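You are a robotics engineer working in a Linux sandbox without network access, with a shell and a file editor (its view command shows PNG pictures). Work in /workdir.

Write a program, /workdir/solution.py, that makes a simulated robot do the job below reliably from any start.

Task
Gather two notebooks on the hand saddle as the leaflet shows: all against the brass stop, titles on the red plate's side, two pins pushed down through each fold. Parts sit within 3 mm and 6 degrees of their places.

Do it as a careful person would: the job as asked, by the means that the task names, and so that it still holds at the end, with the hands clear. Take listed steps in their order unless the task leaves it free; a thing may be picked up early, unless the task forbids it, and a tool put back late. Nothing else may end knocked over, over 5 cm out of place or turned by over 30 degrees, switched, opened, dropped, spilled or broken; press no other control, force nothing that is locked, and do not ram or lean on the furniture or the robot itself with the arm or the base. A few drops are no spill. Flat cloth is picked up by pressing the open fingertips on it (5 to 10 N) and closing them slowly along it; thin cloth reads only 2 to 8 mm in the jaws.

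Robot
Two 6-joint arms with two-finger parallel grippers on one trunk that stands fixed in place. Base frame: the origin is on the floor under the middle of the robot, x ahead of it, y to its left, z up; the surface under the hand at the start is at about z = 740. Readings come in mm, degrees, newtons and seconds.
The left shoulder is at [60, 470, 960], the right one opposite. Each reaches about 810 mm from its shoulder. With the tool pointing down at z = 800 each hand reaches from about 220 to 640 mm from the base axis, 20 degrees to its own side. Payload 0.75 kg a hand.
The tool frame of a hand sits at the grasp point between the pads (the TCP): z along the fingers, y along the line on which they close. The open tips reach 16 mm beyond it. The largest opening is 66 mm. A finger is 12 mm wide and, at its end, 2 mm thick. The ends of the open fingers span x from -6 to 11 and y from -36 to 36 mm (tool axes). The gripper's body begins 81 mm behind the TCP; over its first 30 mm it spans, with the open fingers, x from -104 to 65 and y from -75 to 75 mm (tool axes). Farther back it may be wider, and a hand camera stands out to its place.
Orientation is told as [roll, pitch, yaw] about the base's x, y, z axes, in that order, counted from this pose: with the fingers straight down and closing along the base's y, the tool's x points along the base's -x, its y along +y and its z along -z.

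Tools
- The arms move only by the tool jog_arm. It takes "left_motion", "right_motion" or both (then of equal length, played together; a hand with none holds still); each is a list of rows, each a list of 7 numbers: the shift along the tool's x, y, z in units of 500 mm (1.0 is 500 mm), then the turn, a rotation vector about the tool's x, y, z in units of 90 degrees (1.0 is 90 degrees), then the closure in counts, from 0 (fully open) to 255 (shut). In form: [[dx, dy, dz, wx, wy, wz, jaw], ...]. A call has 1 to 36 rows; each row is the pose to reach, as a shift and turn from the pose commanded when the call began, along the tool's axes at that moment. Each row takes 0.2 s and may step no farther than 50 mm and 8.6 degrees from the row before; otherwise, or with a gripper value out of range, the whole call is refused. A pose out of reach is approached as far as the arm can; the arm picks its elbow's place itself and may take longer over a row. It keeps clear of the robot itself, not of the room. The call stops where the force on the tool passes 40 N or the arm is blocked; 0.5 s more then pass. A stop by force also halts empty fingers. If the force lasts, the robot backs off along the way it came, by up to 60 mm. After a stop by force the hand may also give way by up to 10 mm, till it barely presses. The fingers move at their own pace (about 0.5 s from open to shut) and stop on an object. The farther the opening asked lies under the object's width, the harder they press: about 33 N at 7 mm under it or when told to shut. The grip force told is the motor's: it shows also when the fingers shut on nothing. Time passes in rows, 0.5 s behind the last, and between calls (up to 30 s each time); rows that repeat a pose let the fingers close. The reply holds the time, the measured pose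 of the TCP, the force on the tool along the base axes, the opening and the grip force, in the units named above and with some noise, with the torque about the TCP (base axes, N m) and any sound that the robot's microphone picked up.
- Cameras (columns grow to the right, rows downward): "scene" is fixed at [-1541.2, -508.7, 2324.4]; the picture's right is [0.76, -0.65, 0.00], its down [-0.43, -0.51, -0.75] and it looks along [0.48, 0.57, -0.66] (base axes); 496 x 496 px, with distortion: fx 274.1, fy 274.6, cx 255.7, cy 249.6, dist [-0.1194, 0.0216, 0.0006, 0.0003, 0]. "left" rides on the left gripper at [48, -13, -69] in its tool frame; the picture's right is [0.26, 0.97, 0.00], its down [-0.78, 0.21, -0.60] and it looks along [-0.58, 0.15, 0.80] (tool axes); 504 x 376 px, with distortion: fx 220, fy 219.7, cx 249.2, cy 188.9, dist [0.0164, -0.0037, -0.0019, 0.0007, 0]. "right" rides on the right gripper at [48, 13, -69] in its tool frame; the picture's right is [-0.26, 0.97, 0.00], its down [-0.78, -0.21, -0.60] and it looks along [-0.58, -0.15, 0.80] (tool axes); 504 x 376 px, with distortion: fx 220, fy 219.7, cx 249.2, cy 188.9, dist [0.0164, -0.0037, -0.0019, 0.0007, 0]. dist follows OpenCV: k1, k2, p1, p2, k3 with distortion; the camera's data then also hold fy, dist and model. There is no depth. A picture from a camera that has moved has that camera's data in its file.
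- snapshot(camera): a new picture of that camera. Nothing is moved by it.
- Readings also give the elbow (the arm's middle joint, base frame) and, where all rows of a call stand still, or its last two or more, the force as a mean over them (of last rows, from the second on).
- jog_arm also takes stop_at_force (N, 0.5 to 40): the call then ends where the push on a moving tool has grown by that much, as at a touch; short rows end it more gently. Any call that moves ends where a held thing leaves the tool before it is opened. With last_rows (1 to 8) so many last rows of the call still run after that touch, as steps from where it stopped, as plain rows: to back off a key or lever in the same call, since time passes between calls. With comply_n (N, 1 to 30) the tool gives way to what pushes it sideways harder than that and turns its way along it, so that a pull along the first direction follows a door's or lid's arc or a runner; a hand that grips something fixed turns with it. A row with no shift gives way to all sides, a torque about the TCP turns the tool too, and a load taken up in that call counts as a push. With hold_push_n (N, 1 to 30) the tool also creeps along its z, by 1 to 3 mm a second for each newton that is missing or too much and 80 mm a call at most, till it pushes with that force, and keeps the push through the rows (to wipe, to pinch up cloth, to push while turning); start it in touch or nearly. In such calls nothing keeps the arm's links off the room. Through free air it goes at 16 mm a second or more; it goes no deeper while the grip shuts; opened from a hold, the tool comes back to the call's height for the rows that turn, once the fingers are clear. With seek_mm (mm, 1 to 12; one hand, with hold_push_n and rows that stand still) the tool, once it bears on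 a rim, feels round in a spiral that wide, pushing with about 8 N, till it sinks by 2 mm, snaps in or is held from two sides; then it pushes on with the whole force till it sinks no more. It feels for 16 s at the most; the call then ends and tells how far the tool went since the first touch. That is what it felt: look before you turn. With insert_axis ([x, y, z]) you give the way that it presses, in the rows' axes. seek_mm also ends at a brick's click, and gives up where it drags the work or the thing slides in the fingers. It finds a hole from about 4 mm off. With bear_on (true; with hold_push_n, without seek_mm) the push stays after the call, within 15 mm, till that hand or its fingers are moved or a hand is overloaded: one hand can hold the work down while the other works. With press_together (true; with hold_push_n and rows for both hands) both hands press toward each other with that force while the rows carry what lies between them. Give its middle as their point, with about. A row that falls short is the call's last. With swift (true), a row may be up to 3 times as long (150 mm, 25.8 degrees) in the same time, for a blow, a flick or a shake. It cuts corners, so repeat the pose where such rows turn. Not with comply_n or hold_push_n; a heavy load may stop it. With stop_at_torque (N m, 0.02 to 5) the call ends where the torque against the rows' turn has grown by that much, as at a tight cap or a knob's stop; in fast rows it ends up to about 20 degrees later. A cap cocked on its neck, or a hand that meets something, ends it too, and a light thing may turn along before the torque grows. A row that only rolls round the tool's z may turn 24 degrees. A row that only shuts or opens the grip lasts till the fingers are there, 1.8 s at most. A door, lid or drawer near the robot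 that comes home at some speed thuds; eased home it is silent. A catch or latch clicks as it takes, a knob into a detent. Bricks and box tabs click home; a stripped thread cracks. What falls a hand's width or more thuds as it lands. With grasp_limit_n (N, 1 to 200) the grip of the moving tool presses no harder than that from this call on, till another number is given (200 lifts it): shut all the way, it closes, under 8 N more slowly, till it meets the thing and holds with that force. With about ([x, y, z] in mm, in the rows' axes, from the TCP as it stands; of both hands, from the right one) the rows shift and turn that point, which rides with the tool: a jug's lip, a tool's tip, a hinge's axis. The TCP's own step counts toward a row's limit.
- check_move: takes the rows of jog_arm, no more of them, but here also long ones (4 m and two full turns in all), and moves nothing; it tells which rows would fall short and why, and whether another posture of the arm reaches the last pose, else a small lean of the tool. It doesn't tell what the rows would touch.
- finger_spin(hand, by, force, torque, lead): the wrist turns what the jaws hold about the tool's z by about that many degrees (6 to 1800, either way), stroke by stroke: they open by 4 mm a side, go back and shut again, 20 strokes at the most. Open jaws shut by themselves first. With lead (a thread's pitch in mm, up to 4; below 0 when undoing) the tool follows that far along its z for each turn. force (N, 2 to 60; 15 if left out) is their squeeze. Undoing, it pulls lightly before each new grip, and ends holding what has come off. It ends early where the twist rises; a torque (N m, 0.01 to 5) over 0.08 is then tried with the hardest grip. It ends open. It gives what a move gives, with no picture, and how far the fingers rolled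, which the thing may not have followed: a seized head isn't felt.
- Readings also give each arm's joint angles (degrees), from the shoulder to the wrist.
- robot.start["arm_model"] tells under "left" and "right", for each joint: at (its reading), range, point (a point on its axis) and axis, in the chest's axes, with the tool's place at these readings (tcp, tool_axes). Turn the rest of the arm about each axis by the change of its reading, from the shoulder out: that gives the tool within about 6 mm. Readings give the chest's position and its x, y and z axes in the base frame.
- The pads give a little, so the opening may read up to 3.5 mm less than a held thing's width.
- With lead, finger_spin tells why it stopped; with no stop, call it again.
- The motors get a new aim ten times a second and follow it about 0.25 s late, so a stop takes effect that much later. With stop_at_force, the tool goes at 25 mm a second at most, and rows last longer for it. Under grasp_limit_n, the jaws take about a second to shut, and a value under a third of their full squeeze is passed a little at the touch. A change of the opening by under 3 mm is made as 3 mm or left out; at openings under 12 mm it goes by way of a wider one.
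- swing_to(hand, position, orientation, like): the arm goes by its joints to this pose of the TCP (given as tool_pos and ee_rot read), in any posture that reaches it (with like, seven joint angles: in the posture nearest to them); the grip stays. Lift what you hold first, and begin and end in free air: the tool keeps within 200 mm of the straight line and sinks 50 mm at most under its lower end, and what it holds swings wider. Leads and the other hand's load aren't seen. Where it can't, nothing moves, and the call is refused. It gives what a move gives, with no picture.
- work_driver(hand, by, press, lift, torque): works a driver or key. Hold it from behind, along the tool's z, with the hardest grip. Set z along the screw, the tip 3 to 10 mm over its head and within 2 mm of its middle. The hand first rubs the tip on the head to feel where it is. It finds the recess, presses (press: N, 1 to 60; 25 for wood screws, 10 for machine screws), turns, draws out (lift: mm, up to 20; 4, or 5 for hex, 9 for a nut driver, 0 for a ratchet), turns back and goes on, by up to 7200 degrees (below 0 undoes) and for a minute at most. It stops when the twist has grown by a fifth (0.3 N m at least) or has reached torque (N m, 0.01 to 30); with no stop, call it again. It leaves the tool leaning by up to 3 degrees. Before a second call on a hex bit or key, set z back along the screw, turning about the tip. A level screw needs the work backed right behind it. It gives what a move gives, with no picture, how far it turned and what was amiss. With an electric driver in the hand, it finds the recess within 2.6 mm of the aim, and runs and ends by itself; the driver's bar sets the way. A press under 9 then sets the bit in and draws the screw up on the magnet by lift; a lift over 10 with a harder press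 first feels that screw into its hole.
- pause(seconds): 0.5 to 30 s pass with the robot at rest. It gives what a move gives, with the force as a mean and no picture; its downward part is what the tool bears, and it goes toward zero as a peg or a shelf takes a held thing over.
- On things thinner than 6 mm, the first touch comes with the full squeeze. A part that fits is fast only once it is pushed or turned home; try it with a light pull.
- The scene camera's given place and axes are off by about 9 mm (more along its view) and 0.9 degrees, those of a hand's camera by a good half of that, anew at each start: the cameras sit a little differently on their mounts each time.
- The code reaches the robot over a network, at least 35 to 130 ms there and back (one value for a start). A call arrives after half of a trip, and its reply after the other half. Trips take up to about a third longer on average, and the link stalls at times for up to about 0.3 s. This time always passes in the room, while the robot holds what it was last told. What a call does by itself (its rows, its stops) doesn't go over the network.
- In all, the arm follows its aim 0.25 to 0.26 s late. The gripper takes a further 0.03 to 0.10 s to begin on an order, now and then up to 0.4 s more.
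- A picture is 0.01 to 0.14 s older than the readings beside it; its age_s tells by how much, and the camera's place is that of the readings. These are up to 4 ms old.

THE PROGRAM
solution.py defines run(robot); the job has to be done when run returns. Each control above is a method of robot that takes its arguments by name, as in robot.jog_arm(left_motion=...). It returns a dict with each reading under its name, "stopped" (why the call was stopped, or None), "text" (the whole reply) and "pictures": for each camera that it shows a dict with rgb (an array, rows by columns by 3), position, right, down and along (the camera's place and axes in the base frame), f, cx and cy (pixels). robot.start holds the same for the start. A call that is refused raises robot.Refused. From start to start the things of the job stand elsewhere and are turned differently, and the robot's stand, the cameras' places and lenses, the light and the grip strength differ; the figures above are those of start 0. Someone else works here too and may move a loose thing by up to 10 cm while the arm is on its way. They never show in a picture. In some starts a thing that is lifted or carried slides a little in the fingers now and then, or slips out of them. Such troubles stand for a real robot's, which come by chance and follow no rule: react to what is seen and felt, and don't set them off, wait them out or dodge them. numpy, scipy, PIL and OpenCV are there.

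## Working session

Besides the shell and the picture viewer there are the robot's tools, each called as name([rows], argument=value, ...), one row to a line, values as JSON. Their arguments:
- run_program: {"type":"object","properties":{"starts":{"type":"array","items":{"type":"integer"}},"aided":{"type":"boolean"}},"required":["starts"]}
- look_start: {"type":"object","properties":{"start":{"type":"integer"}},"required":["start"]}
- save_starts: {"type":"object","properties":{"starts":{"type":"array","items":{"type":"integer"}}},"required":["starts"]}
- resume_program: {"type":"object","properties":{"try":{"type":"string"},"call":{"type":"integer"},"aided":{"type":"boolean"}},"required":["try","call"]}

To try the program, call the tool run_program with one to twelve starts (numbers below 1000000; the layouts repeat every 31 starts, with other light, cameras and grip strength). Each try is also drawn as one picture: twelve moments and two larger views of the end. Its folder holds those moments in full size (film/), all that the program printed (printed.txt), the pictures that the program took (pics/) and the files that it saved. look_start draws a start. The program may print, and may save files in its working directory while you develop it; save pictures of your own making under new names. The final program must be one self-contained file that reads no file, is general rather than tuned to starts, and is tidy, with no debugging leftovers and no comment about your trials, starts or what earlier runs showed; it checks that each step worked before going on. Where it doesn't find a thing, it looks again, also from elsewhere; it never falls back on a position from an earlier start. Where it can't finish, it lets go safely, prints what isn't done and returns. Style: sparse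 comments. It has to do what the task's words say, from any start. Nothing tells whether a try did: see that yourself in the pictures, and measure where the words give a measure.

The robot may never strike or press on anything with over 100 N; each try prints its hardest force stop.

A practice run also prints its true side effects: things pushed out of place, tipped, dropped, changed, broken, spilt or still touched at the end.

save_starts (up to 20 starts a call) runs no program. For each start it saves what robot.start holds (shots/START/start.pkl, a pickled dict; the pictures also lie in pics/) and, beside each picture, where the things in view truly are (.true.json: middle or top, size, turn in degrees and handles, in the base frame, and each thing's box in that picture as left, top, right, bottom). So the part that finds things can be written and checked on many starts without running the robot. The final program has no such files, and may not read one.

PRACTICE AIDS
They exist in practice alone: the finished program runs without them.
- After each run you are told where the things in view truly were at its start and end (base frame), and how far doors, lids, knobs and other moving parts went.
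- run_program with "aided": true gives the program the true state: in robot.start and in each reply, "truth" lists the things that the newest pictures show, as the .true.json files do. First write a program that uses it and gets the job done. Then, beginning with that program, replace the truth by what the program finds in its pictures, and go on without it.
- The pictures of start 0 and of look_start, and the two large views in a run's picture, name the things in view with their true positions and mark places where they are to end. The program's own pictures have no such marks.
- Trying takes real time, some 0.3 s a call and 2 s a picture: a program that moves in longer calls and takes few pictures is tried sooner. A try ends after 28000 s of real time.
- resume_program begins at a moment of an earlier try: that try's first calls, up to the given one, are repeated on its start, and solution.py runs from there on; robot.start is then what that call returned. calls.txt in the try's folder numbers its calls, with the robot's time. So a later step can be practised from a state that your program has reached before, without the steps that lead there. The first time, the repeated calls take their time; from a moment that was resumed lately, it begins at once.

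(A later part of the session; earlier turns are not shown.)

run_program(starts=[125,129,130,138,141,142,147,117,118,119], aided=true)

```text
start 125: the program ran to its end; ended at 761 s after 469 calls; force stops 0; side effects: none; picture: runs/051_start125/film.png
truly, at the start (base frame, mm): gathering saddle middle [541.0, 4.0, 824.0], turned 105.0 degrees; white folded section middle [312.0, 288.0, 795.0], turned -80.0 degrees; white folded section middle [603.0, -272.0, 788.0], turned 71.0 degrees; yellow folded section middle [286.0, -140.0, 788.0], turned -92.0 degrees; yellow folded section middle [613.0, 280.0, 788.0], turned 70.0 degrees; blue folded section middle [441.0, 286.0, 795.0], turned -90.0 degrees; blue folded section middle [323.0, -347.0, 795.0], turned -54.0 degrees; teal folded cover middle [344.0, 112.0, 795.0], turned 9.0 degrees; purple folded cover middle [441.0, -312.0, 795.0], turned 88.0 degrees; red register pin middle [314.0, 21.0, 782.0], turned -90.0 degrees; red register pin middle [314.0, -29.0, 782.0], turned -90.0 degrees; red register pin middle [369.0, 21.0, 782.0], turned -90.0 degrees; red register pin middle [369.0, -29.0, 782.0], turned -90.0 degrees; gathering board middle [440.0, -4.0, 757.0], turned -90.0 degrees
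truly, at the end (base frame, mm): gathering saddle middle [541.0, 4.0, 824.0], turned 105.0 degrees; white folded section middle [522.0, 76.0, 836.0], turned -75.0 degrees; white folded section middle [561.0, -68.0, 836.0], turned 105.0 degrees; yellow folded section middle [286.0, -140.0, 788.0], turned -92.0 degrees; yellow folded section middle [630.0, 273.0, 788.0], turned 71.0 degrees; blue folded section middle [441.0, 286.0, 795.0], turned -90.0 degrees; blue folded section middle [323.0, -347.0, 795.0], turned -54.0 degrees; teal folded cover middle [344.0, 112.0, 795.0], turned 9.0 degrees; purple folded cover middle [441.0, -312.0, 795.0], turned 88.0 degrees; red register pin middle [314.0, 21.0, 782.0], turned -90.0 degrees; red register pin middle [314.0, -29.0, 782.0], turned -90.0 degrees; red register pin middle [369.0, 21.0, 782.0], turned -90.0 degrees; red register pin middle [369.0, -29.0, 782.0], turned -90.0 degrees; address label middle [519.0, 655.0, 816.0], turned -90.0 degrees; brown mailer right inner wall middle [404.0, 694.0, 741.0], turned to -0.0 degrees (shut 90.0, open 0.0)
truly, parts that move: brown mailer right inner wall turns from 90 (shut) to 0 (open) degrees: -0 at the start, -0 to -0 on the way, -0 at the end; brown mailer right outer wall turns from 90 (shut) to 0 (open) degrees: -0 at the start, -0 to -0 on the way, -0 at the end; brown mailer right front ear turns from 90 (shut) to 0 (open) degrees: -0 at the start, -0 to -0 on the way, -0 at the end
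Not done, as the yellow section cannot be reached. Still to place: yellow section, yellow section, blue section, blue section, teal cover, purple cover, red pin, red pin, red pin, red pin
GOOD 2 bad yellow[-73 284  36]a17 yellow[ 237 -156   36]a34 blue[298  24  43]a15 blue[-283  301   43]a21

start 129: the program ran to its end; ended at 1115 s after 651 calls; force stops 0; side effects: none; picture: runs/051_start129/film.png
truly, at the start (base frame, mm): gathering saddle middle [578.0, 67.0, 824.0], turned 118.0 degrees; white folded section middle [374.0, 365.0, 795.0], turned -88.0 degrees; white folded section middle [623.0, -238.0, 795.0], turned -92.0 degrees; yellow folded section middle [383.0, -79.0, 795.0], turned 85.0 degrees; yellow folded section middle [646.0, 410.0, 788.0], turned -82.0 degrees; blue folded section middle [504.0, 438.0, 795.0], turned 101.0 degrees; blue folded section middle [361.0, -316.0, 795.0], turned -70.0 degrees; teal folded cover middle [333.0, 169.0, 788.0], turned -97.0 degrees; purple folded cover middle [513.0, -349.0, 795.0], turned -60.0 degrees; red register pin middle [361.0, 68.0, 782.0], turned -88.0 degrees; red register pin middle [363.0, 18.0, 782.0], turned -88.0 degrees; red register pin middle [416.0, 70.0, 782.0], turned -88.0 degrees; red register pin middle [418.0, 20.0, 782.0], turned -88.0 degrees; gathering board middle [488.0, 48.0, 757.0], turned -88.0 degrees
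truly, at the end (base frame, mm): gathering saddle middle [578.0, 67.0, 824.0], turned 118.0 degrees; white folded section middle [543.0, 132.0, 836.0], turned -62.0 degrees; white folded section middle [613.0, 0.0, 836.0], turned -62.0 degrees; yellow folded section middle [613.0, 1.0, 840.0], turned 118.0 degrees; yellow folded section middle [543.0, 132.0, 840.0], turned 118.0 degrees; blue folded section middle [543.0, 132.0, 844.0], turned -62.0 degrees; blue folded section middle [612.0, 2.0, 844.0], turned -62.0 degrees; teal folded cover middle [612.0, 2.0, 848.0], turned 118.0 degrees; purple folded cover middle [543.0, 132.0, 848.0], turned 118.0 degrees; red register pin middle [629.0, -30.0, 879.0], turned -129.0 degrees; red register pin middle [596.0, 32.0, 879.0], turned -41.0 degrees; red register pin middle [560.0, 101.0, 879.0], turned -50.0 degrees
truly, parts that move: brown mailer right inner wall turns from 90 (shut) to 0 (open) degrees: -0 at the start, -0 to -0 on the way, -0 at the end; brown mailer right outer wall turns from 90 (shut) to 0 (open) degrees: -0 at the start, -0 to -0 on the way, -0 at the end; brown mailer right front ear turns from 90 (shut) to 0 (open) degrees: -0 at the start, -0 to -0 on the way, -0 at the end; brown mailer right back ear turns from 90 (shut) to 0 (open) degrees: 0 at the start, 0 to 0 on the way, 0 at the end; brown mailer right lid wing turns from 90 (shut) to 0 (open) degrees: 0 at the start, 0 to 0 on the way, 0 at the end
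GOOD 8 bad

start 130: the program ran to its end; ended at 1093 s after 687 calls; force stops 0; side effects: none; picture: runs/051_start130/film.png
truly, at the start (base frame, mm): gathering saddle middle [599.0, 48.0, 824.0], turned -102.0 degrees; white folded section middle [416.0, 345.0, 795.0], turned -91.0 degrees; white folded section middle [632.0, -271.0, 795.0], turned -124.0 degrees; yellow folded section middle [402.0, -69.0, 795.0], turned 169.0 degrees; yellow folded section middle [628.0, 352.0, 795.0], turned -86.0 degrees; blue folded section middle [521.0, 314.0, 795.0], turned -91.0 degrees; blue folded section middle [427.0, -329.0, 795.0], turned -96.0 degrees; teal folded cover middle [405.0, 125.0, 795.0], turned -14.0 degrees; purple folded cover middle [515.0, -266.0, 795.0], turned -91.0 degrees; red register pin middle [392.0, 50.0, 782.0], turned -91.0 degrees; red register pin middle [391.0, 0.0, 782.0], turned -91.0 degrees; red register pin middle [447.0, 49.0, 782.0], turned -91.0 degrees; gathering board middle [518.0, 24.0, 757.0], turned -91.0 degrees
truly, at the end (base frame, mm): gathering saddle middle [602.0, 47.0, 824.0], turned -103.0 degrees; white folded section middle [586.0, -25.0, 836.0], turned -103.0 degrees; yellow folded section middle [586.0, -25.0, 840.0], turned -103.0 degrees; yellow folded section middle [619.0, 120.0, 840.0], turned -103.0 degrees; blue folded section middle [619.0, 120.0, 844.0], turned -103.0 degrees; blue folded section middle [586.0, -25.0, 844.0], turned 77.0 degrees; teal folded cover middle [619.0, 120.0, 848.0], turned -103.0 degrees; purple folded cover middle [586.0, -25.0, 848.0], turned -103.0 degrees; red register pin middle [578.0, -59.0, 879.0], turned -133.0 degrees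; red register pin middle [594.0, 9.0, 879.0], turned -143.0 degrees; red register pin middle [612.0, 86.0, 879.0], turned -41.0 degrees; red register pin middle [628.0, 154.0, 879.0], turned -95.0 degrees
truly, parts that move: brown mailer right inner wall turns from 90 (shut) to 0 (open) degrees: -0 at the start, -0 to -0 on the way, -0 at the end; brown mailer right lid wing turns from 90 (shut) to 0 (open) degrees: 0 at the start, 0 to 0 on the way, 0 at the end; brown mailer right back ear turns from 90 (shut) to 0 (open) degrees: 0 at the start, 0 to 0 on the way, 0 at the end; brown mailer right outer wall turns from 90 (shut) to 0 (open) degrees: -0 at the start, -0 to -0 on the way, -0 at the end
GOOD 8 bad

start 138: the program ran to its end; ended at 757 s after 475 calls; force stops 0; side effects: none; picture: runs/051_start138/film.png
truly, at the start (base frame, mm): gathering saddle middle [646.0, 137.0, 824.0], turned -96.0 degrees; white folded section middle [456.0, 427.0, 795.0], turned -91.0 degrees; white folded section middle [674.0, -274.0, 795.0], turned -49.0 degrees; yellow folded section middle [451.0, -43.0, 795.0], turned -91.0 degrees; yellow folded section middle [679.0, 430.0, 795.0], turned -95.0 degrees; blue folded section middle [561.0, 396.0, 795.0], turned -91.0 degrees; blue folded section middle [431.0, -268.0, 795.0], turned 121.0 degrees; teal folded cover middle [450.0, 235.0, 795.0], turned -71.0 degrees; purple folded cover middle [555.0, -184.0, 795.0], turned -91.0 degrees; red register pin middle [432.0, 131.0, 782.0], turned -91.0 degrees; red register pin middle [432.0, 81.0, 782.0], turned -91.0 degrees; red register pin middle [487.0, 130.0, 782.0], turned -91.0 degrees; red register pin middle [487.0, 80.0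, 782.0], turned -91.0 degrees; gathering board middle [558.0, 106.0, 757.0], turned -91.0 degrees
truly, at the end (base frame, mm): gathering saddle middle [648.0, 136.0, 824.0], turned -95.0 degrees; white folded section middle [655.0, 211.0, 836.0], turned -95.0 degrees; white folded section middle [641.0, 62.0, 836.0], turned 85.0 degrees; yellow folded section middle [451.0, -43.0, 795.0], turned -91.0 degrees; yellow folded section middle [709.0, 427.0, 788.0], turned -93.0 degrees; blue folded section middle [561.0, 396.0, 795.0], turned -91.0 degrees; blue folded section middle [431.0, -268.0, 795.0], turned 121.0 degrees; teal folded cover middle [450.0, 235.0, 795.0], turned -71.0 degrees; purple folded cover middle [555.0, -184.0, 795.0], turned -91.0 degrees; red register pin middle [432.0, 131.0, 782.0], turned -90.0 degrees; red register pin middle [432.0, 81.0, 782.0], turned -90.0 degrees; red register pin middle [487.0, 130.0, 782.0], turned -90.0 degrees; red register pin middle [487.0, 80.0, 782.0], turned -90.0 degrees
truly, parts that move: brown mailer right inner wall turns from 90 (shut) to 0 (open) degrees: -0 at the start, -0 to -0 on the way, -0 at the end; brown mailer right outer wall turns from 90 (shut) to 0 (open) degrees: -0 at the start, -0 to -0 on the way, -0 at the end; brown mailer right front ear turns from 90 (shut) to 0 (open) degrees: -0 at the start, -0 to -0 on the way, -0 at the end
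Not done, as the yellow section cannot be reached. Still to place: yellow section, yellow section, blue section, blue section, teal cover, purple cover, red pin, red pin, red pin, red pin
GOOD 2 bad yellow[ 195 -181   43]a4 yellow[-295   35   36]a11 blue[-251 -109   43]a4 blue[ 421 -181   43]a36

start 141: the program ran to its end; ended at 1916 s after 1705 calls; force stops 0; side effects: none; picture: runs/051_start141/film.png
truly, at the start (base frame, mm): gathering saddle middle [596.0, 67.0, 824.0], turned -87.0 degrees; white folded section middle [314.0, 260.0, 788.0], turned -81.0 degrees; white folded section middle [602.0, -293.0, 795.0], turned -102.0 degrees; yellow folded section middle [367.0, -144.0, 795.0], turned -176.0 degrees; yellow folded section middle [595.0, 411.0, 795.0], turned 7.0 degrees; blue folded section middle [456.0, 351.0, 795.0], turned 99.0 degrees; blue folded section middle [359.0, -317.0, 795.0], turned 112.0 degrees; teal folded cover middle [460.0, 186.0, 795.0], turned -98.0 degrees; purple folded cover middle [489.0, -261.0, 795.0], turned -87.0 degrees; red register pin middle [348.0, 46.0, 782.0], turned -87.0 degrees; red register pin middle [350.0, -4.0, 782.0], turned -87.0 degrees; red register pin middle [403.0, 49.0, 782.0], turned -87.0 degrees; red register pin middle [405.0, -1.0, 782.0], turned -87.0 degrees; gathering board middle [475.0, 29.0, 757.0], turned -87.0 degrees
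truly, at the end (base frame, mm): gathering saddle middle [597.0, 67.0, 824.0], turned -87.0 degrees; white folded section middle [593.0, 141.0, 836.0], turned -87.0 degrees; white folded section middle [601.0, -14.0, 836.0], turned -87.0 degrees; yellow folded section middle [601.0, -16.0, 840.0], turned -87.0 degrees; yellow folded section middle [593.0, 141.0, 840.0], turned 93.0 degrees; blue folded section middle [593.0, 141.0, 844.0], turned 93.0 degrees; blue folded section middle [602.0, -17.0, 844.0], turned 93.0 degrees; teal folded cover middle [593.0, 141.0, 848.0], turned -87.0 degrees; purple folded cover middle [602.0, -19.0, 848.0], turned -87.0 degrees; red register pin middle [366.0, 56.0, 758.0], turned -167.0 degrees; red register pin middle [350.0, -4.0, 782.0], turned -87.0 degrees; red register pin middle [403.0, 49.0, 782.0], turned -87.0 degrees; red register pin middle [405.0, -1.0, 782.0], turned -87.0 degrees; address label middle [519.0, 705.0, 816.0], turned -90.0 degrees
truly, parts that move: brown mailer right inner wall turns from 90 (shut) to 0 (open) degrees: -0 at the start, -0 to -0 on the way, -0 at the end; brown mailer right lid wing turns from 90 (shut) to 0 (open) degrees: 0 at the start, 0 to 0 on the way, 0 at the end; brown mailer right wall top turns from 90 (shut) to 0 (open) degrees: -0 at the start, -0 to -0 on the way, -0 at the end; brown mailer right back ear turns from 90 (shut) to 0 (open) degrees: 0 at the start, 0 to 0 on the way, 0 at the end; brown mailer right outer wall turns from 90 (shut) to 0 (open) degrees: -0 at the start, -0 to -0 on the way, -0 at the end
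Not done, as a pin does not find its hole. Still to place: red pin, red pin, red pin, red pin
GOOD 4 bad white[81  0 84]a0 yellow[83  0 88]a0 blue[84  1 92]a0 purple[86  0 96]a0

start 142: the program ran to its end; ended at 1113 s after 658 calls; force stops 0; side effects: none; picture: runs/051_start142/film.png
truly, at the start (base frame, mm): gathering saddle middle [568.0, 19.0, 824.0], turned 118.0 degrees; white folded section middle [386.0, 357.0, 795.0], turned -91.0 degrees; white folded section middle [634.0, -251.0, 788.0], turned 79.0 degrees; yellow folded section middle [378.0, -113.0, 795.0], turned -91.0 degrees; yellow folded section middle [625.0, 304.0, 795.0], turned 58.0 degrees; blue folded section middle [490.0, 325.0, 795.0], turned -91.0 degrees; blue folded section middle [375.0, -283.0, 795.0], turned -91.0 degrees; teal folded cover middle [369.0, 191.0, 795.0], turned -100.0 degrees; purple folded cover middle [476.0, -367.0, 795.0], turned 87.0 degrees; red register pin middle [360.0, 61.0, 782.0], turned -91.0 degrees; red register pin middle [359.0, 11.0, 782.0], turned -91.0 degrees; red register pin middle [415.0, 60.0, 782.0], turned -91.0 degrees; red register pin middle [414.0, 10.0, 782.0], turned -91.0 degrees; gathering board middle [486.0, 35.0, 757.0], turned -91.0 degrees
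truly, at the end (base frame, mm): gathering saddle middle [558.0, 28.0, 824.0], turned 117.0 degrees; white folded section middle [524.0, 94.0, 836.0], turned -63.0 degrees; white folded section middle [592.0, -38.0, 835.0], turned 117.0 degrees; yellow folded section middle [593.0, -38.0, 840.0], turned -63.0 degrees; yellow folded section middle [524.0, 94.0, 840.0], turned 117.0 degrees; blue folded section middle [524.0, 94.0, 844.0], turned -63.0 degrees; blue folded section middle [593.0, -39.0, 844.0], turned 117.0 degrees; teal folded cover middle [593.0, -39.0, 848.0], turned 117.0 degrees; purple folded cover middle [524.0, 94.0, 848.0], turned 117.0 degrees; red register pin middle [576.0, -8.0, 879.0], turned -144.0 degrees; red register pin middle [608.0, -70.0, 879.0], turned -158.0 degrees; red register pin middle [540.0, 63.0, 879.0], turned -67.0 degrees; address label middle [569.0, 655.0, 816.0], turned -90.0 degrees
truly, parts that move: brown mailer right inner wall turns from 90 (shut) to 0 (open) degrees: -0 at the start, -0 to -0 on the way, -0 at the end; brown mailer right outer wall turns from 90 (shut) to 0 (open) degrees: -0 at the start, -0 to -0 on the way, -0 at the end; brown mailer right lid wing turns from 90 (shut) to 0 (open) degrees: 0 at the start, 0 to 0 on the way, 0 at the end; brown mailer front wall turns from 90 (shut) to 0 (open) degrees: 0 at the start, 0 to 0 on the way, 0 at the end; brown mailer right wall top turns from 90 (shut) to 0 (open) degrees: -0 at the start, -0 to -0 on the way, -0 at the end; brown mailer right back ear turns from 90 (shut) to 0 (open) degrees: 0 at the start, 0 to 0 on the way, 0 at the end
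GOOD 11 bad

start 147: the program ran to its end; ended at 1107 s after 656 calls; force stops 0; side effects: none; picture: runs/051_start147/film.png
truly, at the start (base frame, mm): gathering saddle middle [567.0, 68.0, 824.0], turned -86.0 degrees; white folded section middle [338.0, 384.0, 788.0], turned 89.0 degrees; white folded section middle [609.0, -180.0, 795.0], turned -86.0 degrees; yellow folded section middle [413.0, -93.0, 795.0], turned -86.0 degrees; yellow folded section middle [633.0, 311.0, 795.0], turned -156.0 degrees; blue folded section middle [517.0, 438.0, 795.0], turned -23.0 degrees; blue folded section middle [425.0, -263.0, 795.0], turned -86.0 degrees; teal folded cover middle [376.0, 196.0, 795.0], turned 140.0 degrees; purple folded cover middle [528.0, -226.0, 795.0], turned -86.0 degrees; red register pin middle [380.0, 79.0, 782.0], turned -86.0 degrees; red register pin middle [383.0, 29.0, 782.0], turned -86.0 degrees; red register pin middle [435.0, 82.0, 782.0], turned -86.0 degrees; red register pin middle [438.0, 33.0, 782.0], turned -86.0 degrees; gathering board middle [507.0, 64.0, 757.0], turned -86.0 degrees
truly, at the end (base frame, mm): gathering saddle middle [575.0, 68.0, 824.0], turned -84.0 degrees; white folded section middle [568.0, 142.0, 836.0], turned 96.0 degrees; white folded section middle [583.0, -6.0, 836.0], turned -84.0 degrees; yellow folded section middle [583.0, -6.0, 840.0], turned 96.0 degrees; yellow folded section middle [568.0, 142.0, 840.0], turned 96.0 degrees; blue folded section middle [568.0, 142.0, 844.0], turned -84.0 degrees; blue folded section middle [583.0, -6.0, 844.0], turned -84.0 degrees; teal folded cover middle [568.0, 142.0, 848.0], turned -84.0 degrees; purple folded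 cover middle [583.0, -6.0, 848.0], turned -84.0 degrees; red register pin middle [564.0, 177.0, 879.0], turned -65.0 degrees; red register pin middle [587.0, -40.0, 879.0], turned -129.0 degrees; red register pin middle [580.0, 30.0, 879.0], turned -60.0 degrees; red register pin middle [572.0, 107.0, 879.0], turned -47.0 degrees
truly, parts that move: brown mailer right inner wall turns from 90 (shut) to 0 (open) degrees: -0 at the start, -0 to -0 on the way, -0 at the end; brown mailer right front ear turns from 90 (shut) to 0 (open) degrees: -0 at the start, -0 to -0 on the way, -0 at the end
GOOD 11 bad

start 117: the program ran to its end; ended at 1087 s after 695 calls; force stops 0; side effects: none; picture: runs/051_start117/film.png
truly, at the start (base frame, mm): gathering saddle middle [545.0, 62.0, 824.0], turned 66.0 degrees; white folded section middle [317.0, 384.0, 795.0], turned 80.0 degrees; white folded section middle [608.0, -295.0, 795.0], turned -131.0 degrees; yellow folded section middle [357.0, -124.0, 795.0], turned -103.0 degrees; yellow folded section middle [586.0, 354.0, 795.0], turned -103.0 degrees; blue folded section middle [444.0, 332.0, 795.0], turned -88.0 degrees; blue folded section middle [370.0, -257.0, 795.0], turned -173.0 degrees; teal folded cover middle [320.0, 186.0, 795.0], turned 117.0 degrees; purple folded cover middle [477.0, -380.0, 795.0], turned -80.0 degrees; red register pin middle [335.0, 40.0, 782.0], turned -87.0 degrees; red register pin middle [337.0, -10.0, 782.0], turned -87.0 degrees; red register pin middle [390.0, 43.0, 782.0], turned -87.0 degrees; red register pin middle [392.0, -7.0, 782.0], turned -87.0 degrees; gathering board middle [462.0, 23.0, 757.0], turned -87.0 degrees
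truly, at the end (base frame, mm): gathering saddle middle [545.0, 62.0, 824.0], turned 66.0 degrees; white folded section middle [514.0, -6.0, 836.0], turned -114.0 degrees; yellow folded section middle [514.0, -6.0, 840.0], turned -114.0 degrees; blue folded section middle [514.0, -6.0, 844.0], turned 66.0 degrees; teal folded cover middle [514.0, -6.0, 848.0], turned 66.0 degrees; purple folded cover middle [575.0, 129.0, 848.0], turned 66.0 degrees; red register pin middle [500.0, -37.0, 879.0], turned -85.0 degrees; red register pin middle [529.0, 27.0, 879.0], turned -42.0 degrees; red register pin middle [560.0, 97.0, 879.0], turned -56.0 degrees; address label middle [519.0, 705.0, 816.0], turned -90.0 degrees
truly, parts that move: brown mailer right inner wall turns from 90 (shut) to 0 (open) degrees: -0 at the start, -0 to -0 on the way, -0 at the end; brown mailer right wall top turns from 90 (shut) to 0 (open) degrees: -0 at the start, -0 to -0 on the way, -0 at the end; brown mailer right outer wall turns from 90 (shut) to 0 (open) degrees: -0 at the start, -0 to -0 on the way, -0 at the end; brown mailer right lid wing turns from 90 (shut) to 0 (open) degrees: 0 at the start, 0 to 0 on the way, 0 at the end
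GOOD 8 bad

start 118: the program ran to its end; ended at 851 s after 541 calls; force stops 0; side effects: none; picture: runs/051_start118/film.png
truly, at the start (base frame, mm): gathering saddle middle [509.0, 48.0, 824.0], turned -88.0 degrees; white folded section middle [333.0, 362.0, 795.0], turned -88.0 degrees; white folded section middle [604.0, -313.0, 795.0], turned 43.0 degrees; yellow folded section middle [329.0, -123.0, 795.0], turned -84.0 degrees; yellow folded section middle [607.0, 418.0, 788.0], turned 117.0 degrees; blue folded section middle [481.0, 438.0, 795.0], turned -83.0 degrees; blue folded section middle [356.0, -278.0, 795.0], turned -88.0 degrees; teal folded cover middle [339.0, 192.0, 795.0], turned -88.0 degrees; purple folded cover middle [460.0, -244.0, 795.0], turned -88.0 degrees; red register pin middle [322.0, 65.0, 782.0], turned -88.0 degrees; red register pin middle [324.0, 15.0, 782.0], turned -88.0 degrees; red register pin middle [377.0, 67.0, 782.0], turned -88.0 degrees; red register pin middle [379.0, 17.0, 782.0], turned -88.0 degrees; gathering board middle [449.0, 46.0, 757.0], turned -88.0 degrees
truly, at the end (base frame, mm): gathering saddle middle [510.0, 48.0, 824.0], turned -88.0 degrees; white folded section middle [507.0, 122.0, 836.0], turned -88.0 degrees; white folded section middle [512.0, -26.0, 836.0], turned 92.0 degrees; yellow folded section middle [512.0, -26.0, 840.0], turned 92.0 degrees; yellow folded section middle [507.0, 122.0, 840.0], turned 92.0 degrees; blue folded section middle [507.0, 122.0, 844.0], turned 92.0 degrees; blue folded section middle [512.0, -26.0, 844.0], turned 92.0 degrees; teal folded cover middle [507.0, 122.0, 848.0], turned -88.0 degrees; purple folded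 cover middle [512.0, -26.0, 848.0], turned -88.0 degrees; red register pin middle [511.0, 9.0, 879.0], turned -133.0 degrees; red register pin middle [509.0, 87.0, 879.0], turned -67.0 degrees; red register pin middle [506.0, 157.0, 879.0], turned -79.0 degrees; red register pin middle [514.0, -61.0, 879.0], turned -107.0 degrees; address label middle [519.0, 705.0, 816.0], turned -90.0 degrees
truly, parts that move: brown mailer right inner wall turns from 90 (shut) to 0 (open) degrees: -0 at the start, -0 to -0 on the way, -0 at the end
GOOD 11 bad

start 119: the program ran to its end; ended at 1146 s after 698 calls; force stops 0; side effects: none; picture: runs/051_start119/film.png
truly, at the start (base frame, mm): gathering saddle middle [547.0, -29.0, 824.0], turned 80.0 degrees; white folded section middle [382.0, 378.0, 795.0], turned 125.0 degrees; white folded section middle [616.0, -322.0, 795.0], turned -168.0 degrees; yellow folded section middle [352.0, -119.0, 795.0], turned 111.0 degrees; yellow folded section middle [628.0, 288.0, 795.0], turned 1.0 degrees; blue folded section middle [548.0, 400.0, 795.0], turned 160.0 degrees; blue folded section middle [381.0, -312.0, 795.0], turned -91.0 degrees; teal folded cover middle [388.0, 158.0, 795.0], turned -91.0 degrees; purple folded cover middle [487.0, -284.0, 795.0], turned -91.0 degrees; red register pin middle [365.0, 32.0, 782.0], turned -91.0 degrees; red register pin middle [364.0, -18.0, 782.0], turned -91.0 degrees; red register pin middle [420.0, 31.0, 782.0], turned -91.0 degrees; red register pin middle [419.0, -19.0, 782.0], turned -91.0 degrees; gathering board middle [491.0, 6.0, 757.0], turned -91.0 degrees
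truly, at the end (base frame, mm): gathering saddle middle [549.0, -29.0, 824.0], turned 80.0 degrees; white folded section middle [562.0, 45.0, 836.0], turned -100.0 degrees; white folded section middle [536.0, -102.0, 836.0], turned -100.0 degrees; yellow folded section middle [536.0, -102.0, 840.0], turned -100.0 degrees; yellow folded section middle [562.0, 45.0, 840.0], turned -100.0 degrees; blue folded section middle [562.0, 45.0, 844.0], turned 80.0 degrees; blue folded section middle [536.0, -102.0, 844.0], turned 80.0 degrees; teal folded cover middle [536.0, -102.0, 848.0], turned 80.0 degrees; purple folded cover middle [562.0, 45.0, 848.0], turned 80.0 degrees; red register pin middle [530.0, -136.0, 879.0], turned -109.0 degrees; red register pin middle [556.0, 10.0, 879.0], turned -41.0 degrees; red register pin middle [542.0, -67.0, 879.0], turned -114.0 degrees; red register pin middle [568.0, 78.0, 879.0], turned -86.0 degrees; address label middle [569.0, 655.0, 816.0], turned -90.0 degrees
truly, parts that move: brown mailer right inner wall turns from 90 (shut) to 0 (open) degrees: -0 at the start, -0 to -0 on the way, -0 at the end; brown mailer right outer wall turns from 90 (shut) to 0 (open) degrees: -0 at the start, -0 to -0 on the way, -0 at the end
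GOOD 10 bad
```

```bash
cd /workdir && python3 dev/s.py 051_start125 | tail -40; echo ======; python3 dev/s.py 051_start138 | tail -40
```

```text
051_start125 $|37 wR1s|83 wL2ss|136 yL*21>............. LEFT221............ !302 fingers find no hold on yellow section!$$$|360 yN*inf !360 yellow section cannot be reached!$$|396 yN*inf !396 yellow section cannot be reached!$|414 yN*inf !414 yellow section cannot be reached!$$$|468 yN*inf !468 yellow section cannot be reached! END469 cpu166 :: ion, blue section, blue section, teal cover, purple cover, red pin, red pin, red pin, red pin / GOOD 2 bad yellow[-73 284  36]a17 yellow[ 237 -156   36]a34 blue[298  24  43]a15 blue[-283  301   43]a21
======
051_start138 |19 wR*26>...... LEFT71....|98 wR4 pass7s LEFT128 ov-39 LEFT139 ov-35 LEFT148 ov-23 LEFT158s LEFT180 LEFT191 LEFT201|205 wL2ss LEFT258 LEFT270|274 yL*19>..... LEFT312. LEFT326... LEFT347........ !398 fingers find no hold on yellow section!$|420 yN*inf !420 yellow section cannot be reached!$|438 yN*inf !438 yellow section cannot be reached!$|456 yN*inf !456 yellow section cannot be reached!$|474 yN*inf !474 yellow section cannot be reached! END475 cpu106 ::  blue section, blue section, teal cover, purple cover, red pin, red pin, red pin, red pin / GOOD 2 bad yellow[ 195 -181   43]a4 yellow[-295   35   36]a11 blue[-251 -109   43]a4 blue[ 421 -181   43]a36
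```

```bash
cd /workdir && python3 dev/s.py 051_start141 | cut -c1-260 | head -90; cat dev/n.sh
```

```text
051_start141 |19 wR2s|60 wL2ss|95 yL*5>...|122 yL2s|155 yR*6>.|174 yR3 ~3s|208 bR2 pass42s|242 bL2 ov13s|277 tL1s|309 pR2s|345 PL4 MISS MISS MISS MISS MISS MISS MISS MISS !647 a pin does not find its hole!$ MISS MISS MISS MISS MISS MISS MISS MISS !961 a pin do
#!/bin/bash
# compact notes: n.sh run from to
awk -F'[][]' -v a=${2:-0} -v b=${3:-99999} '{k=$2+0} k>=a&&k<=b' runs/$1/notes.txt | sed -E 's/\[ +/[/g; s/ +/ /g; s/([0-9])\.0([] ])/\1\2/g' | cut -c1-${4:-160}
```

```bash
cd /workdir && dev/n.sh 051_start125 130 305 170
```

```text
[131] pick white sup1.00/57 S0.80/76 est[-75.4 -0 84] rpy[-0 0 0] true[-75.7 -0.4 84] y0 t0
[132] drag 11.4 [-10.3 1.5 75.8]
[133] drag 11.2 [-9 0.2 75.7] 1.4 [-8.5 -6.7 1.4] [29.3 51 47.6 29.4 64.6 -87.4]
[136] pick white sup1.00/42 S0.81/96 est[-74.9 0 84] rpy[-0 0 -0] true[-74.7 -0.7 84] y0 t0
[136] pushed gap 0.9
[136] plan yellow section 1 left 21.3 False SPINE along-20 across12 off5 cam-1 [0 0 -5.2 265.7 -88.1 -0.6]
[139] pick yellow sup0.98/47 S0.00/0 est[248.2 -141.8 36.7] rpy[11.1 0.1 -35.3] true[248 -141 36] y-35 t11
[141] pick yellow sup0.98/56 S0.00/0 est[248.5 -141.8 36.6] rpy[10.9 0.2 -35.3] true[248 -141 36] y-35 t11
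[143] pick yellow sup0.98/64 S0.00/0 est[248.8 -141.7 36.5] rpy[10.9 0.2 -35.3] true[248 -141 36] y-35 t11
[148] pinch 0 1.6:3.2
[150] pick yellow sup1.00/50 S0.00/0 est[248.3 -142.4 36.4] rpy[10.7 0 -34.8] true[247.7 -141.9 36] y-34 t11
[155] pinch 0 -1.4:6.2
[157] pick yellow sup1.00/49 S0.00/0 est[247.3 -143.6 36.3] rpy[10.7 0.1 -34.7] true[247.2 -143.9 36] y-34 t11
[158] pinch 0.9 -0.6:5.5
[160] pick yellow sup1.00/50 S0.00/0 est[247.8 -143.2 36.4] rpy[10.7 0.1 -34.9] true[247.4 -142.9 36] y-35 t11
[165] pinch 1.2 -1.7:6.2
[167] pick yellow sup1.00/50 S0.00/0 est[247.8 -143.4 36.4] rpy[10.6 -0 -34.8] true[248.2 -144.1 36] y-34 t11
[170] pinch 1.1 7.6:2.9
[172] pick yellow sup1.00/48 S0.00/0 est[245.9 -146.3 36.1] rpy[10.6 -0.1 -35] true[245.4 -146.5 36] y-35 t11
[177] pinch 1.1 6.2:0.0
[179] pick yellow sup1.00/49 S0.00/0 est[246 -146.7 36.3] rpy[10.7 -0.1 -35] true[245.4 -146.5 36] y-35 t11
[183] pinch 1.1 -0.5:5.5
[185] pick yellow sup1.00/50 S0.00/0 est[246 -147 36.4] rpy[10.6 -0 -35] true[246.4 -146.8 36] y-35 t11
[190] pinch 1.3 6.8:0.0
[192] pick yellow sup1.00/49 S0.00/0 est[246.1 -147.1 36.5] rpy[10.6 0 -35] true[246.4 -146.8 36] y-35 t11
[197] pinch 1.3 -1.9:6.2
[199] pick yellow sup1.00/49 S0.00/0 est[246.3 -147.4 36.7] rpy[10.6 0.1 -35.6] true[247.1 -148 36] y-35 t11
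[204] pinch 1.1 5.2:0.0
[206] pick yellow sup1.00/48 S0.00/0 est[247.1 -147.1 36.8] rpy[10.7 -0 -35.6] true[247.4 -147 36] y-35 t11
[208] pinch 1.1 2.7:2.9
[210] pick yellow sup1.00/50 S0.00/0 est[247 -147.6 36.8] rpy[10.6 -0.2 -35.1] true[247.4 -147 36] y-35 t11
[211] pinch 1.1 1.5:3.2
[212] lifted 2.9
[215] pick yellow sup1.00/51 S0.00/0 est[247.5 -147.2 36.7] rpy[10.7 -0.2 -34.8] true[247.4 -147 36] y-34 t11
[220] pinch 1.1 5.2:4.5
[221] STOPPED stopped in row 6 (left hand): the held thing left the tool; the commanded pose is now the measured one
[222] lifted 0.0
[224] pick yellow sup1.00/47 S0.00/0 est[241.6 -153.5 36.5] rpy[10.7 -0.2 -34.9] true[241.7 -152.8 36] y-35 t11
[227] pinch 1.1 3.3:2.3
[229] pick yellow sup1.00/50 S0.00/0 est[241.3 -153.9 36.6] rpy[10.8 -0.1 -34.6] true[241.4 -153.7 36] y-34 t11
[234] pinch 0.9 -1.3:6.2
[236] pick yellow sup1.00/49 S0.00/0 est[240.9 -154.2 36.6] rpy[10.8 0 -35.4] true[240.5 -153.5 36] y-35 t11
[241] pinch 1.3 -2.0:6.4
[243] pick yellow sup1.00/50 S0.00/0 est[240.6 -154.8 36.7] rpy[10.9 0.1 -36.2] true[240.2 -154.4 36] y-36 t11
[248] pinch 1.2 9.1:0.0
[250] pick yellow sup1.00/49 S0.00/0 est[240.4 -154.7 36.7] rpy[10.8 0 -36.3] true[240.2 -154.4 36] y-36 t11
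[255] pinch 1.2 7.9:0.0
[257] pick yellow sup1.00/50 S0.00/0 est[240.2 -154.8 36.7] rpy[10.8 -0 -36.3] true[240.2 -154.4 36] y-36 t11
[262] pinch 1.2 28.5:0.0
[264] pick yellow sup1.00/48 S0.00/0 est[240.2 -154.4 37.3] rpy[10.9 -0 -36.7] true[241 -151.5 36] y-37 t11
[269] pinch 1.2 29.7:0.0
[271] pick yellow sup1.00/48 S0.00/0 est[240.3 -153.9 37.3] rpy[11.1 0.1 -36.7] true[241 -151.5 36] y-37 t11
[276] pinch 1.2 2.9:2.3
[278] pick yellow sup1.00/50 S0.00/0 est[239.9 -154.6 36.8] rpy[10.9 -0.2 -35.1] true[239.5 -153.2 36] y-35 t11
[283] pinch 0.8 19.6:0.0
[285] pick yellow sup1.00/49 S0.00/0 est[239.1 -155 37] rpy[10.9 -0.1 -34.9] true[239.5 -153.2 36] y-35 t11
[290] pinch 0.8 -8.0:11.1
[292] pick yellow sup1.00/51 S0.00/0 est[238.3 -156.2 36.7] rpy[10.8 -0.1 -34.8] true[237.8 -155.8 36] y-35 t11
[294] pinch 1.3 2.2:2.9
[296] pick yellow sup1.00/51 S0.00/0 est[238 -156.4 36.7] rpy[10.9 -0 -34.7] true[238 -154.9 36] y-34 t11
[301] pinch 0.8 2.2:2.9
[302] TROUBLE the fingers find no hold on the yellow section
```

```bash
cd /workdir && dev/n.sh 051_start138 270 402 150
```

```text
[270] STOPPED stopped in row 4 (left hand): the held thing left the tool; the commanded pose is now the measured one
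[271] drag 0 [17.3 0.9 90.3] 3.7 [-4.8 2.4 -3.1] [29.5 55.5 40.8 19.8 49.8 93.7]
[274] pick white sup1.00/57 S0.87/120 est[75.8 -0.1 83.9] rpy[0 -0 -0] true[75.3 -0.4 84] y0 t0
[274] pushed gap 1.8
[274] plan yellow section -1 left 18.6 False SPINE along20 across12 off-5 cam+1 [-0.1 -0 -135.2 -330.7 -21.5 -0.1]
[276] pick yellow sup1.00/35 S0.87/61 est[-296.3 5 44] rpy[-0 -0.2 0.1] true[-295.6 5.3 43] y0 t0
[278] pick yellow sup0.98/44 S0.91/57 est[-296.5 4.9 44] rpy[-0.1 -0.2 0] true[-295.6 5.3 43] y0 t0
[280] pick yellow sup1.00/54 S0.92/63 est[-295.9 5.1 44.4] rpy[0 -0.5 0] true[-295.6 5.3 43] y0 t0
[283] pinch 0 4.7:0.0
[285] pick yellow sup0.98/49 S0.93/27 est[-296.1 9.1 44.4] rpy[-0 -0.3 0.8] true[-295.9 9.2 43] y1 t0
[290] pinch 0 3.8:0.3
[292] pick yellow sup1.00/48 S0.67/21 est[-295.9 13.7 44.4] rpy[-0 -0.4 0.8] true[-295.4 14.3 43] y1 t0
[297] pinch 0 5.0:0.7
[299] pick yellow sup1.00/44 S0.71/7 est[-296.3 13.6 44.5] rpy[0 -0.2 0.7] true[-295.4 14.3 43] y1 t0
[304] pinch 0 5.6:0.0
[306] pick yellow sup0.88/50 S0.78/9 est[-296 16.5 44.8] rpy[0.2 -1.1 -0.4] true[-296.7 18.2 43] y-1 t0
[311] pinch 0 0.1:4.6
[312] STOPPED stopped in row 6 (left hand): the held thing left the tool; the commanded pose is now the measured one
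[313] lifted 0.0
[315] pick yellow sup0.95/44 S0.88/8 est[-295.6 14.6 44.9] rpy[-0.1 -0.6 -1.4] true[-293.5 15.5 43] y-2 t0
[320] pinch 0 1.0:3.3
[322] pick yellow sup1.00/52 S0.94/16 est[-295.3 17.1 45] rpy[-0.1 -0.3 -1.2] true[-293.7 18.5 43] y-1 t0
[326] STOPPED stopped in row 6 (left hand): the held thing left the tool; the commanded pose is now the measured one
[327] pinch -0.1 11.6:0.0
[329] pick yellow sup1.00/51 S0.80/5 est[-295.1 18.3 45] rpy[-0.3 -0.2 -1.6] true[-293.8 19.5 43] y-2 t0
[334] pinch -0.1 -2.2:5.0
[336] pick yellow sup1.00/53 S1.00/1 est[-295.4 18.9 45] rpy[-0.4 0 -1.5] true[-292.8 19.6 43] y-1 t0
[340] pinch -0.6 -3.2:5.9
[342] pick yellow sup1.00/51 S0.00/0 est[-295 20.4 45] rpy[-0.3 0.1 -0.7] true[-293 21.5 43] y-1 t0
[347] STOPPED stopped in row 7 (left hand): the held thing left the tool; the commanded pose is now the measured one
[348] pinch -0.7 -2.3:0.0
[350] pick yellow sup0.87/53 S0.00/0 est[-296.4 26.3 44.7] rpy[-1.1 -0.3 2] true[-295.2 35.4 36] y2 t11
[355] pinch -3.5 -5.4:0.0
[357] pick yellow sup0.91/53 S0.00/0 est[-296.3 26.2 44.6] rpy[-1.2 -0.4 2.2] true[-295.2 35.4 36] y2 t11
[362] pinch -6 -6.9:0.7
[364] pick yellow sup0.91/55 S0.00/0 est[-296.1 26 44.5] rpy[-1.5 -0.5 2.2] true[-295.2 35.4 36] y2 t11
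[369] pinch -6 -0.0:0.0
[371] pick yellow sup0.90/51 S0.00/0 est[-296.3 26.7 44.7] rpy[-0.8 -0.4 2] true[-295.2 35.4 36] y2 t11
[376] pinch -6 -5.1:0.0
[378] pick yellow sup0.91/53 S0.00/0 est[-296 26.6 44.6] rpy[-0.9 -0.7 2] true[-295.2 35.4 36] y2 t11
[383] pinch -6 -12.8:1.0
[385] pick yellow sup0.87/52 S0.00/0 est[-296.1 26.1 43.9] rpy[-1.3 -0.2 2.2] true[-295.2 35.4 36] y2 t11
[390] pinch -6 -5.4:0.0
[392] pick yellow sup0.91/53 S0.00/0 est[-296 26.2 43.9] rpy[-1.3 -0.3 2.1] true[-295.2 35.4 36] y2 t11
[397] pinch -6 -3.6:0.0
[398] TROUBLE the fingers find no hold on the yellow section
```

```bash
cd /workdir && cat /tmp/q6.py; sed -n 1,175p src/a_geom.py
```

```text
import sys,pickle; sys.path[:0]=['.','dev']
import build; exec(build.dev())
run,h,a,b=sys.argv[1],sys.argv[2],int(sys.argv[3]),int(sys.argv[4])
L=pickle.load(open(f'runs/{run}/log.pkl','rb'))['log']; cmd=None
for k,(n,kw,r) in enumerate(L[:b]):
    if n=='snapshot' or isinstance(r,str): continue
    if n=='swing_to':
        if kw['hand']!=h: continue
        cmd=pose(Rotation.from_euler('xyz',kw['orientation'],degrees=True).as_matrix(),kw['position'])@DOWN; P=[cmd]
    elif h+'_motion' in kw:
        P=[cmd@twist(np.r_[np.array(x[3:6])*90,np.array(x[:3])*500]) for x in kw[h+'_motion']]; cmd=P[-1]
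    else: continue
    if k+1>=a:
        for m in P[::3]+P[-1:]: print('   ',joints(h,m),round(stretch(h,m)),m[:3,3])
        print(k+1,n,r[h+'_joint angles'],r[h+'_tool_pos'],r['stopped'],r['text'][-300:].replace('\n',' ') if 'short' in r['text'] or 'reach' in r['text'] else '')
"""Gathers two notebooks on the hand saddle and pins them through their folds.

Lengths are in mm and angles in degrees. The hand cameras fit edge models of the
things; one filter keeps their poses together with the errors of both arms.
"""
import copy
import itertools
from collections import namedtuple
from contextlib import suppress

import cv2
import numpy as np
from scipy.ndimage import gaussian_filter1d
from scipy.optimize import least_squares, linear_sum_assignment
from scipy.spatial import ConvexHull
from scipy.spatial.transform import Rotation

HANDS = ("left", "right")
SIDE = {"left": 1, "right": -1}
TABLE_Z, BOARD_Z = 740.0, 752.0
UPPER_ARM, FOREARM, HAND_LENGTH = np.array([59.55, 0, 300]), 300.0, 199.75
TIP = np.array([3.2, 0, 16])
OPEN = 66.0
REACH, STEADY_REACH = 598.0, 587.0  # from shoulder to wrist; a straighter arm wanders
JOINT_LOW, JOINT_HIGH = np.array([-175, -104, 2, -175, 0, -175]), np.array([175, 70, 178, 175, 126, 175])

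FOLDS = ("section", "cover")
FOLD_LENGTH, FOLD_HEIGHT, FOLD_HOLE = 140.0, 86.0, 35.0
RIDGE_Z, STOP_HALF = 122.4, 4.0
SEAT_HEIGHTS = (41.0, 45.0, 49.0, 53.0)
HOLE_Z, PIN_SEAT_Z = SEAT_HEIGHTS[-1] + FOLD_HEIGHT, 157.0
PIN_LENGTH, PIN_HEAD, SHAFT_RADIUS, BLOCK_Z = 60.0, 16.0, 1.2, 774.0
SLOPE = np.tan(np.radians(20))


class Trouble(Exception):
    """A step did not work and may be tried again."""


class Impasse(Exception):
    """The job cannot go on."""


def expect(condition, trouble):
    if not condition:
        raise Trouble(trouble)


# ---------------------------------------------------------------- geometry

def pose(rot=np.eye(3), pos=(0, 0, 0)):
    m = np.eye(4)
    m[:3, :3], m[:3, 3] = rot, pos
    return m


def shift(x=0.0, y=0.0, z=0.0):
    return pose(pos=(x, y, z))


def turn(axis, angle):
    c, s = np.cos(np.radians(angle)), np.sin(np.radians(angle))
    i, j = (axis + 1) % 3, (axis + 2) % 3
    m = np.eye(4)
    m[i, i], m[i, j], m[j, i], m[j, j] = c, -s, s, c
    return m


def twist(v):
    return pose(Rotation.from_rotvec(v[:3], degrees=True).as_matrix(), v[3:])


def untwist(m):
    return np.r_[Rotation.from_matrix(m[:3, :3]).as_rotvec(degrees=True), m[:3, 3]]


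def inv(m):
    return pose(m[:3, :3].T, -m[:3, :3].T @ m[:3, 3])


def apply(m, points):
    return np.asarray(points, float) @ m[:3, :3].T + m[:3, 3]


def blend(a, b, t):
    step = untwist(inv(a) @ b)
    return a @ twist(step * t)


def unit(v):
    return v / np.maximum(np.linalg.norm(v, axis=-1, keepdims=True), 1e-9)


def heading(m):
    return np.degrees(np.arctan2(m[1, 0], m[0, 0]))


def standing(x, y, yaw, z=BOARD_Z):
    return shift(x, y, z) @ turn(2, yaw)


def grid(*axes):
    return np.stack(np.meshgrid(*axes, indexing="ij"), -1).reshape(-1, len(axes)).astype(float)


DOWN = turn(1, 180)


def pointing(pos, yaw, lean=0.0):
    """Tool pose, fingers down; a positive lean takes the wrist to the camera's side."""
    return shift(*pos) @ turn(2, yaw) @ DOWN @ turn(1, -lean)


def shoulder(hand):
    return np.array([60.0, 470.0 * SIDE[hand], 960.0])


def links(hand, q):
    s = -SIDE[hand]
    upper = shift(*shoulder(hand)) @ turn(2, s * q[0]) @ turn(1, q[1])
    elbow = upper @ shift(*UPPER_ARM) @ turn(1, q[2])
    wrist = elbow @ shift(z=FOREARM) @ turn(2, s * q[3]) @ turn(1, q[4])
    return upper, elbow, wrist, wrist @ turn(2, s * q[5]) @ shift(z=HAND_LENGTH)


def forward(hand, q):
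    return links(hand, q)[3]


def wrist_offset(hand, m):
    return m[..., :3, 3] - HAND_LENGTH * m[..., :3, 2] - shoulder(hand)


def stretch(hand, m):
    return np.linalg.norm(wrist_offset(hand, m), axis=-1)


def joints(hand, m):
    """Joint angles, elbow up, for one tool pose or a stack of them."""
    s, w = -SIDE[hand], wrist_offset(hand, m)
    upper, crank = np.linalg.norm(UPPER_ARM), np.arctan2(UPPER_ARM[0], UPPER_ARM[2])
    bend = np.arccos(np.clip(((w * w).sum(-1) - upper ** 2 - FOREARM ** 2) / (2 * upper * FOREARM), -1, 1))
    lift = (np.arctan2(np.hypot(w[..., 0], w[..., 1]), w[..., 2])
            - np.arctan2(FOREARM * np.sin(bend), upper + FOREARM * np.cos(bend)))
    pan = np.arctan2(w[..., 1], w[..., 0])
    r = np.swapaxes(Rotation.from_euler("ZY", np.stack([pan, lift + bend], -1)).as_matrix(), -1, -2) @ m[..., :3, :3]
    return np.degrees(np.stack([s * pan, lift - crank, bend + crank, s * np.arctan2(r[..., 1, 2], r[..., 0, 2]),
                                np.arccos(np.clip(r[..., 2, 2], -1, 1)), s * np.arctan2(r[..., 2, 1], -r[..., 2, 0])], -1))


def within_reach(hand, m, limit=REACH + 2):
    """The pose, leant about its TCP toward the shoulder as far as is needed to reach it."""
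    for _ in range(8):
        excess = stretch(hand, m) - limit
        if excess < 0.05:
            break
        axis = np.cross(m[:3, 2], unit(wrist_offset(hand, m)))
        angle = min(excess / HAND_LENGTH / max(np.linalg.norm(axis), 0.2), 0.3)
        m = pose(Rotation.from_rotvec(unit(axis) * angle).as_matrix() @ m[:3, :3], m[:3, 3])
    return m


def gravity_load(hand, q):
    """Rough weight torque (N m) on each joint."""
    upper, elbow, wrist, tool = links(hand, q)
    masses = [(8.0, upper[:3, 3] / 2 + elbow[:3, 3] / 2), (7.4, elbow[:3, 3] * 0.45 + wrist[:3, 3] * 0.55),
              (7.4, tool[:3, 3] - 120 * tool[:3, 2])]
    load = np.zeros(6)
    for k, (j, link) in enumerate(((1, upper), (2, elbow), (4, wrist))):
        arm = sum(weight * (at - link[:3, 3]) for weight, at in masses[k:])
        load[j] = (arm[0] * link[1, 1] - arm[1] * link[0, 1]) / 1000
    return load


def read_pose(reply, hand):
```

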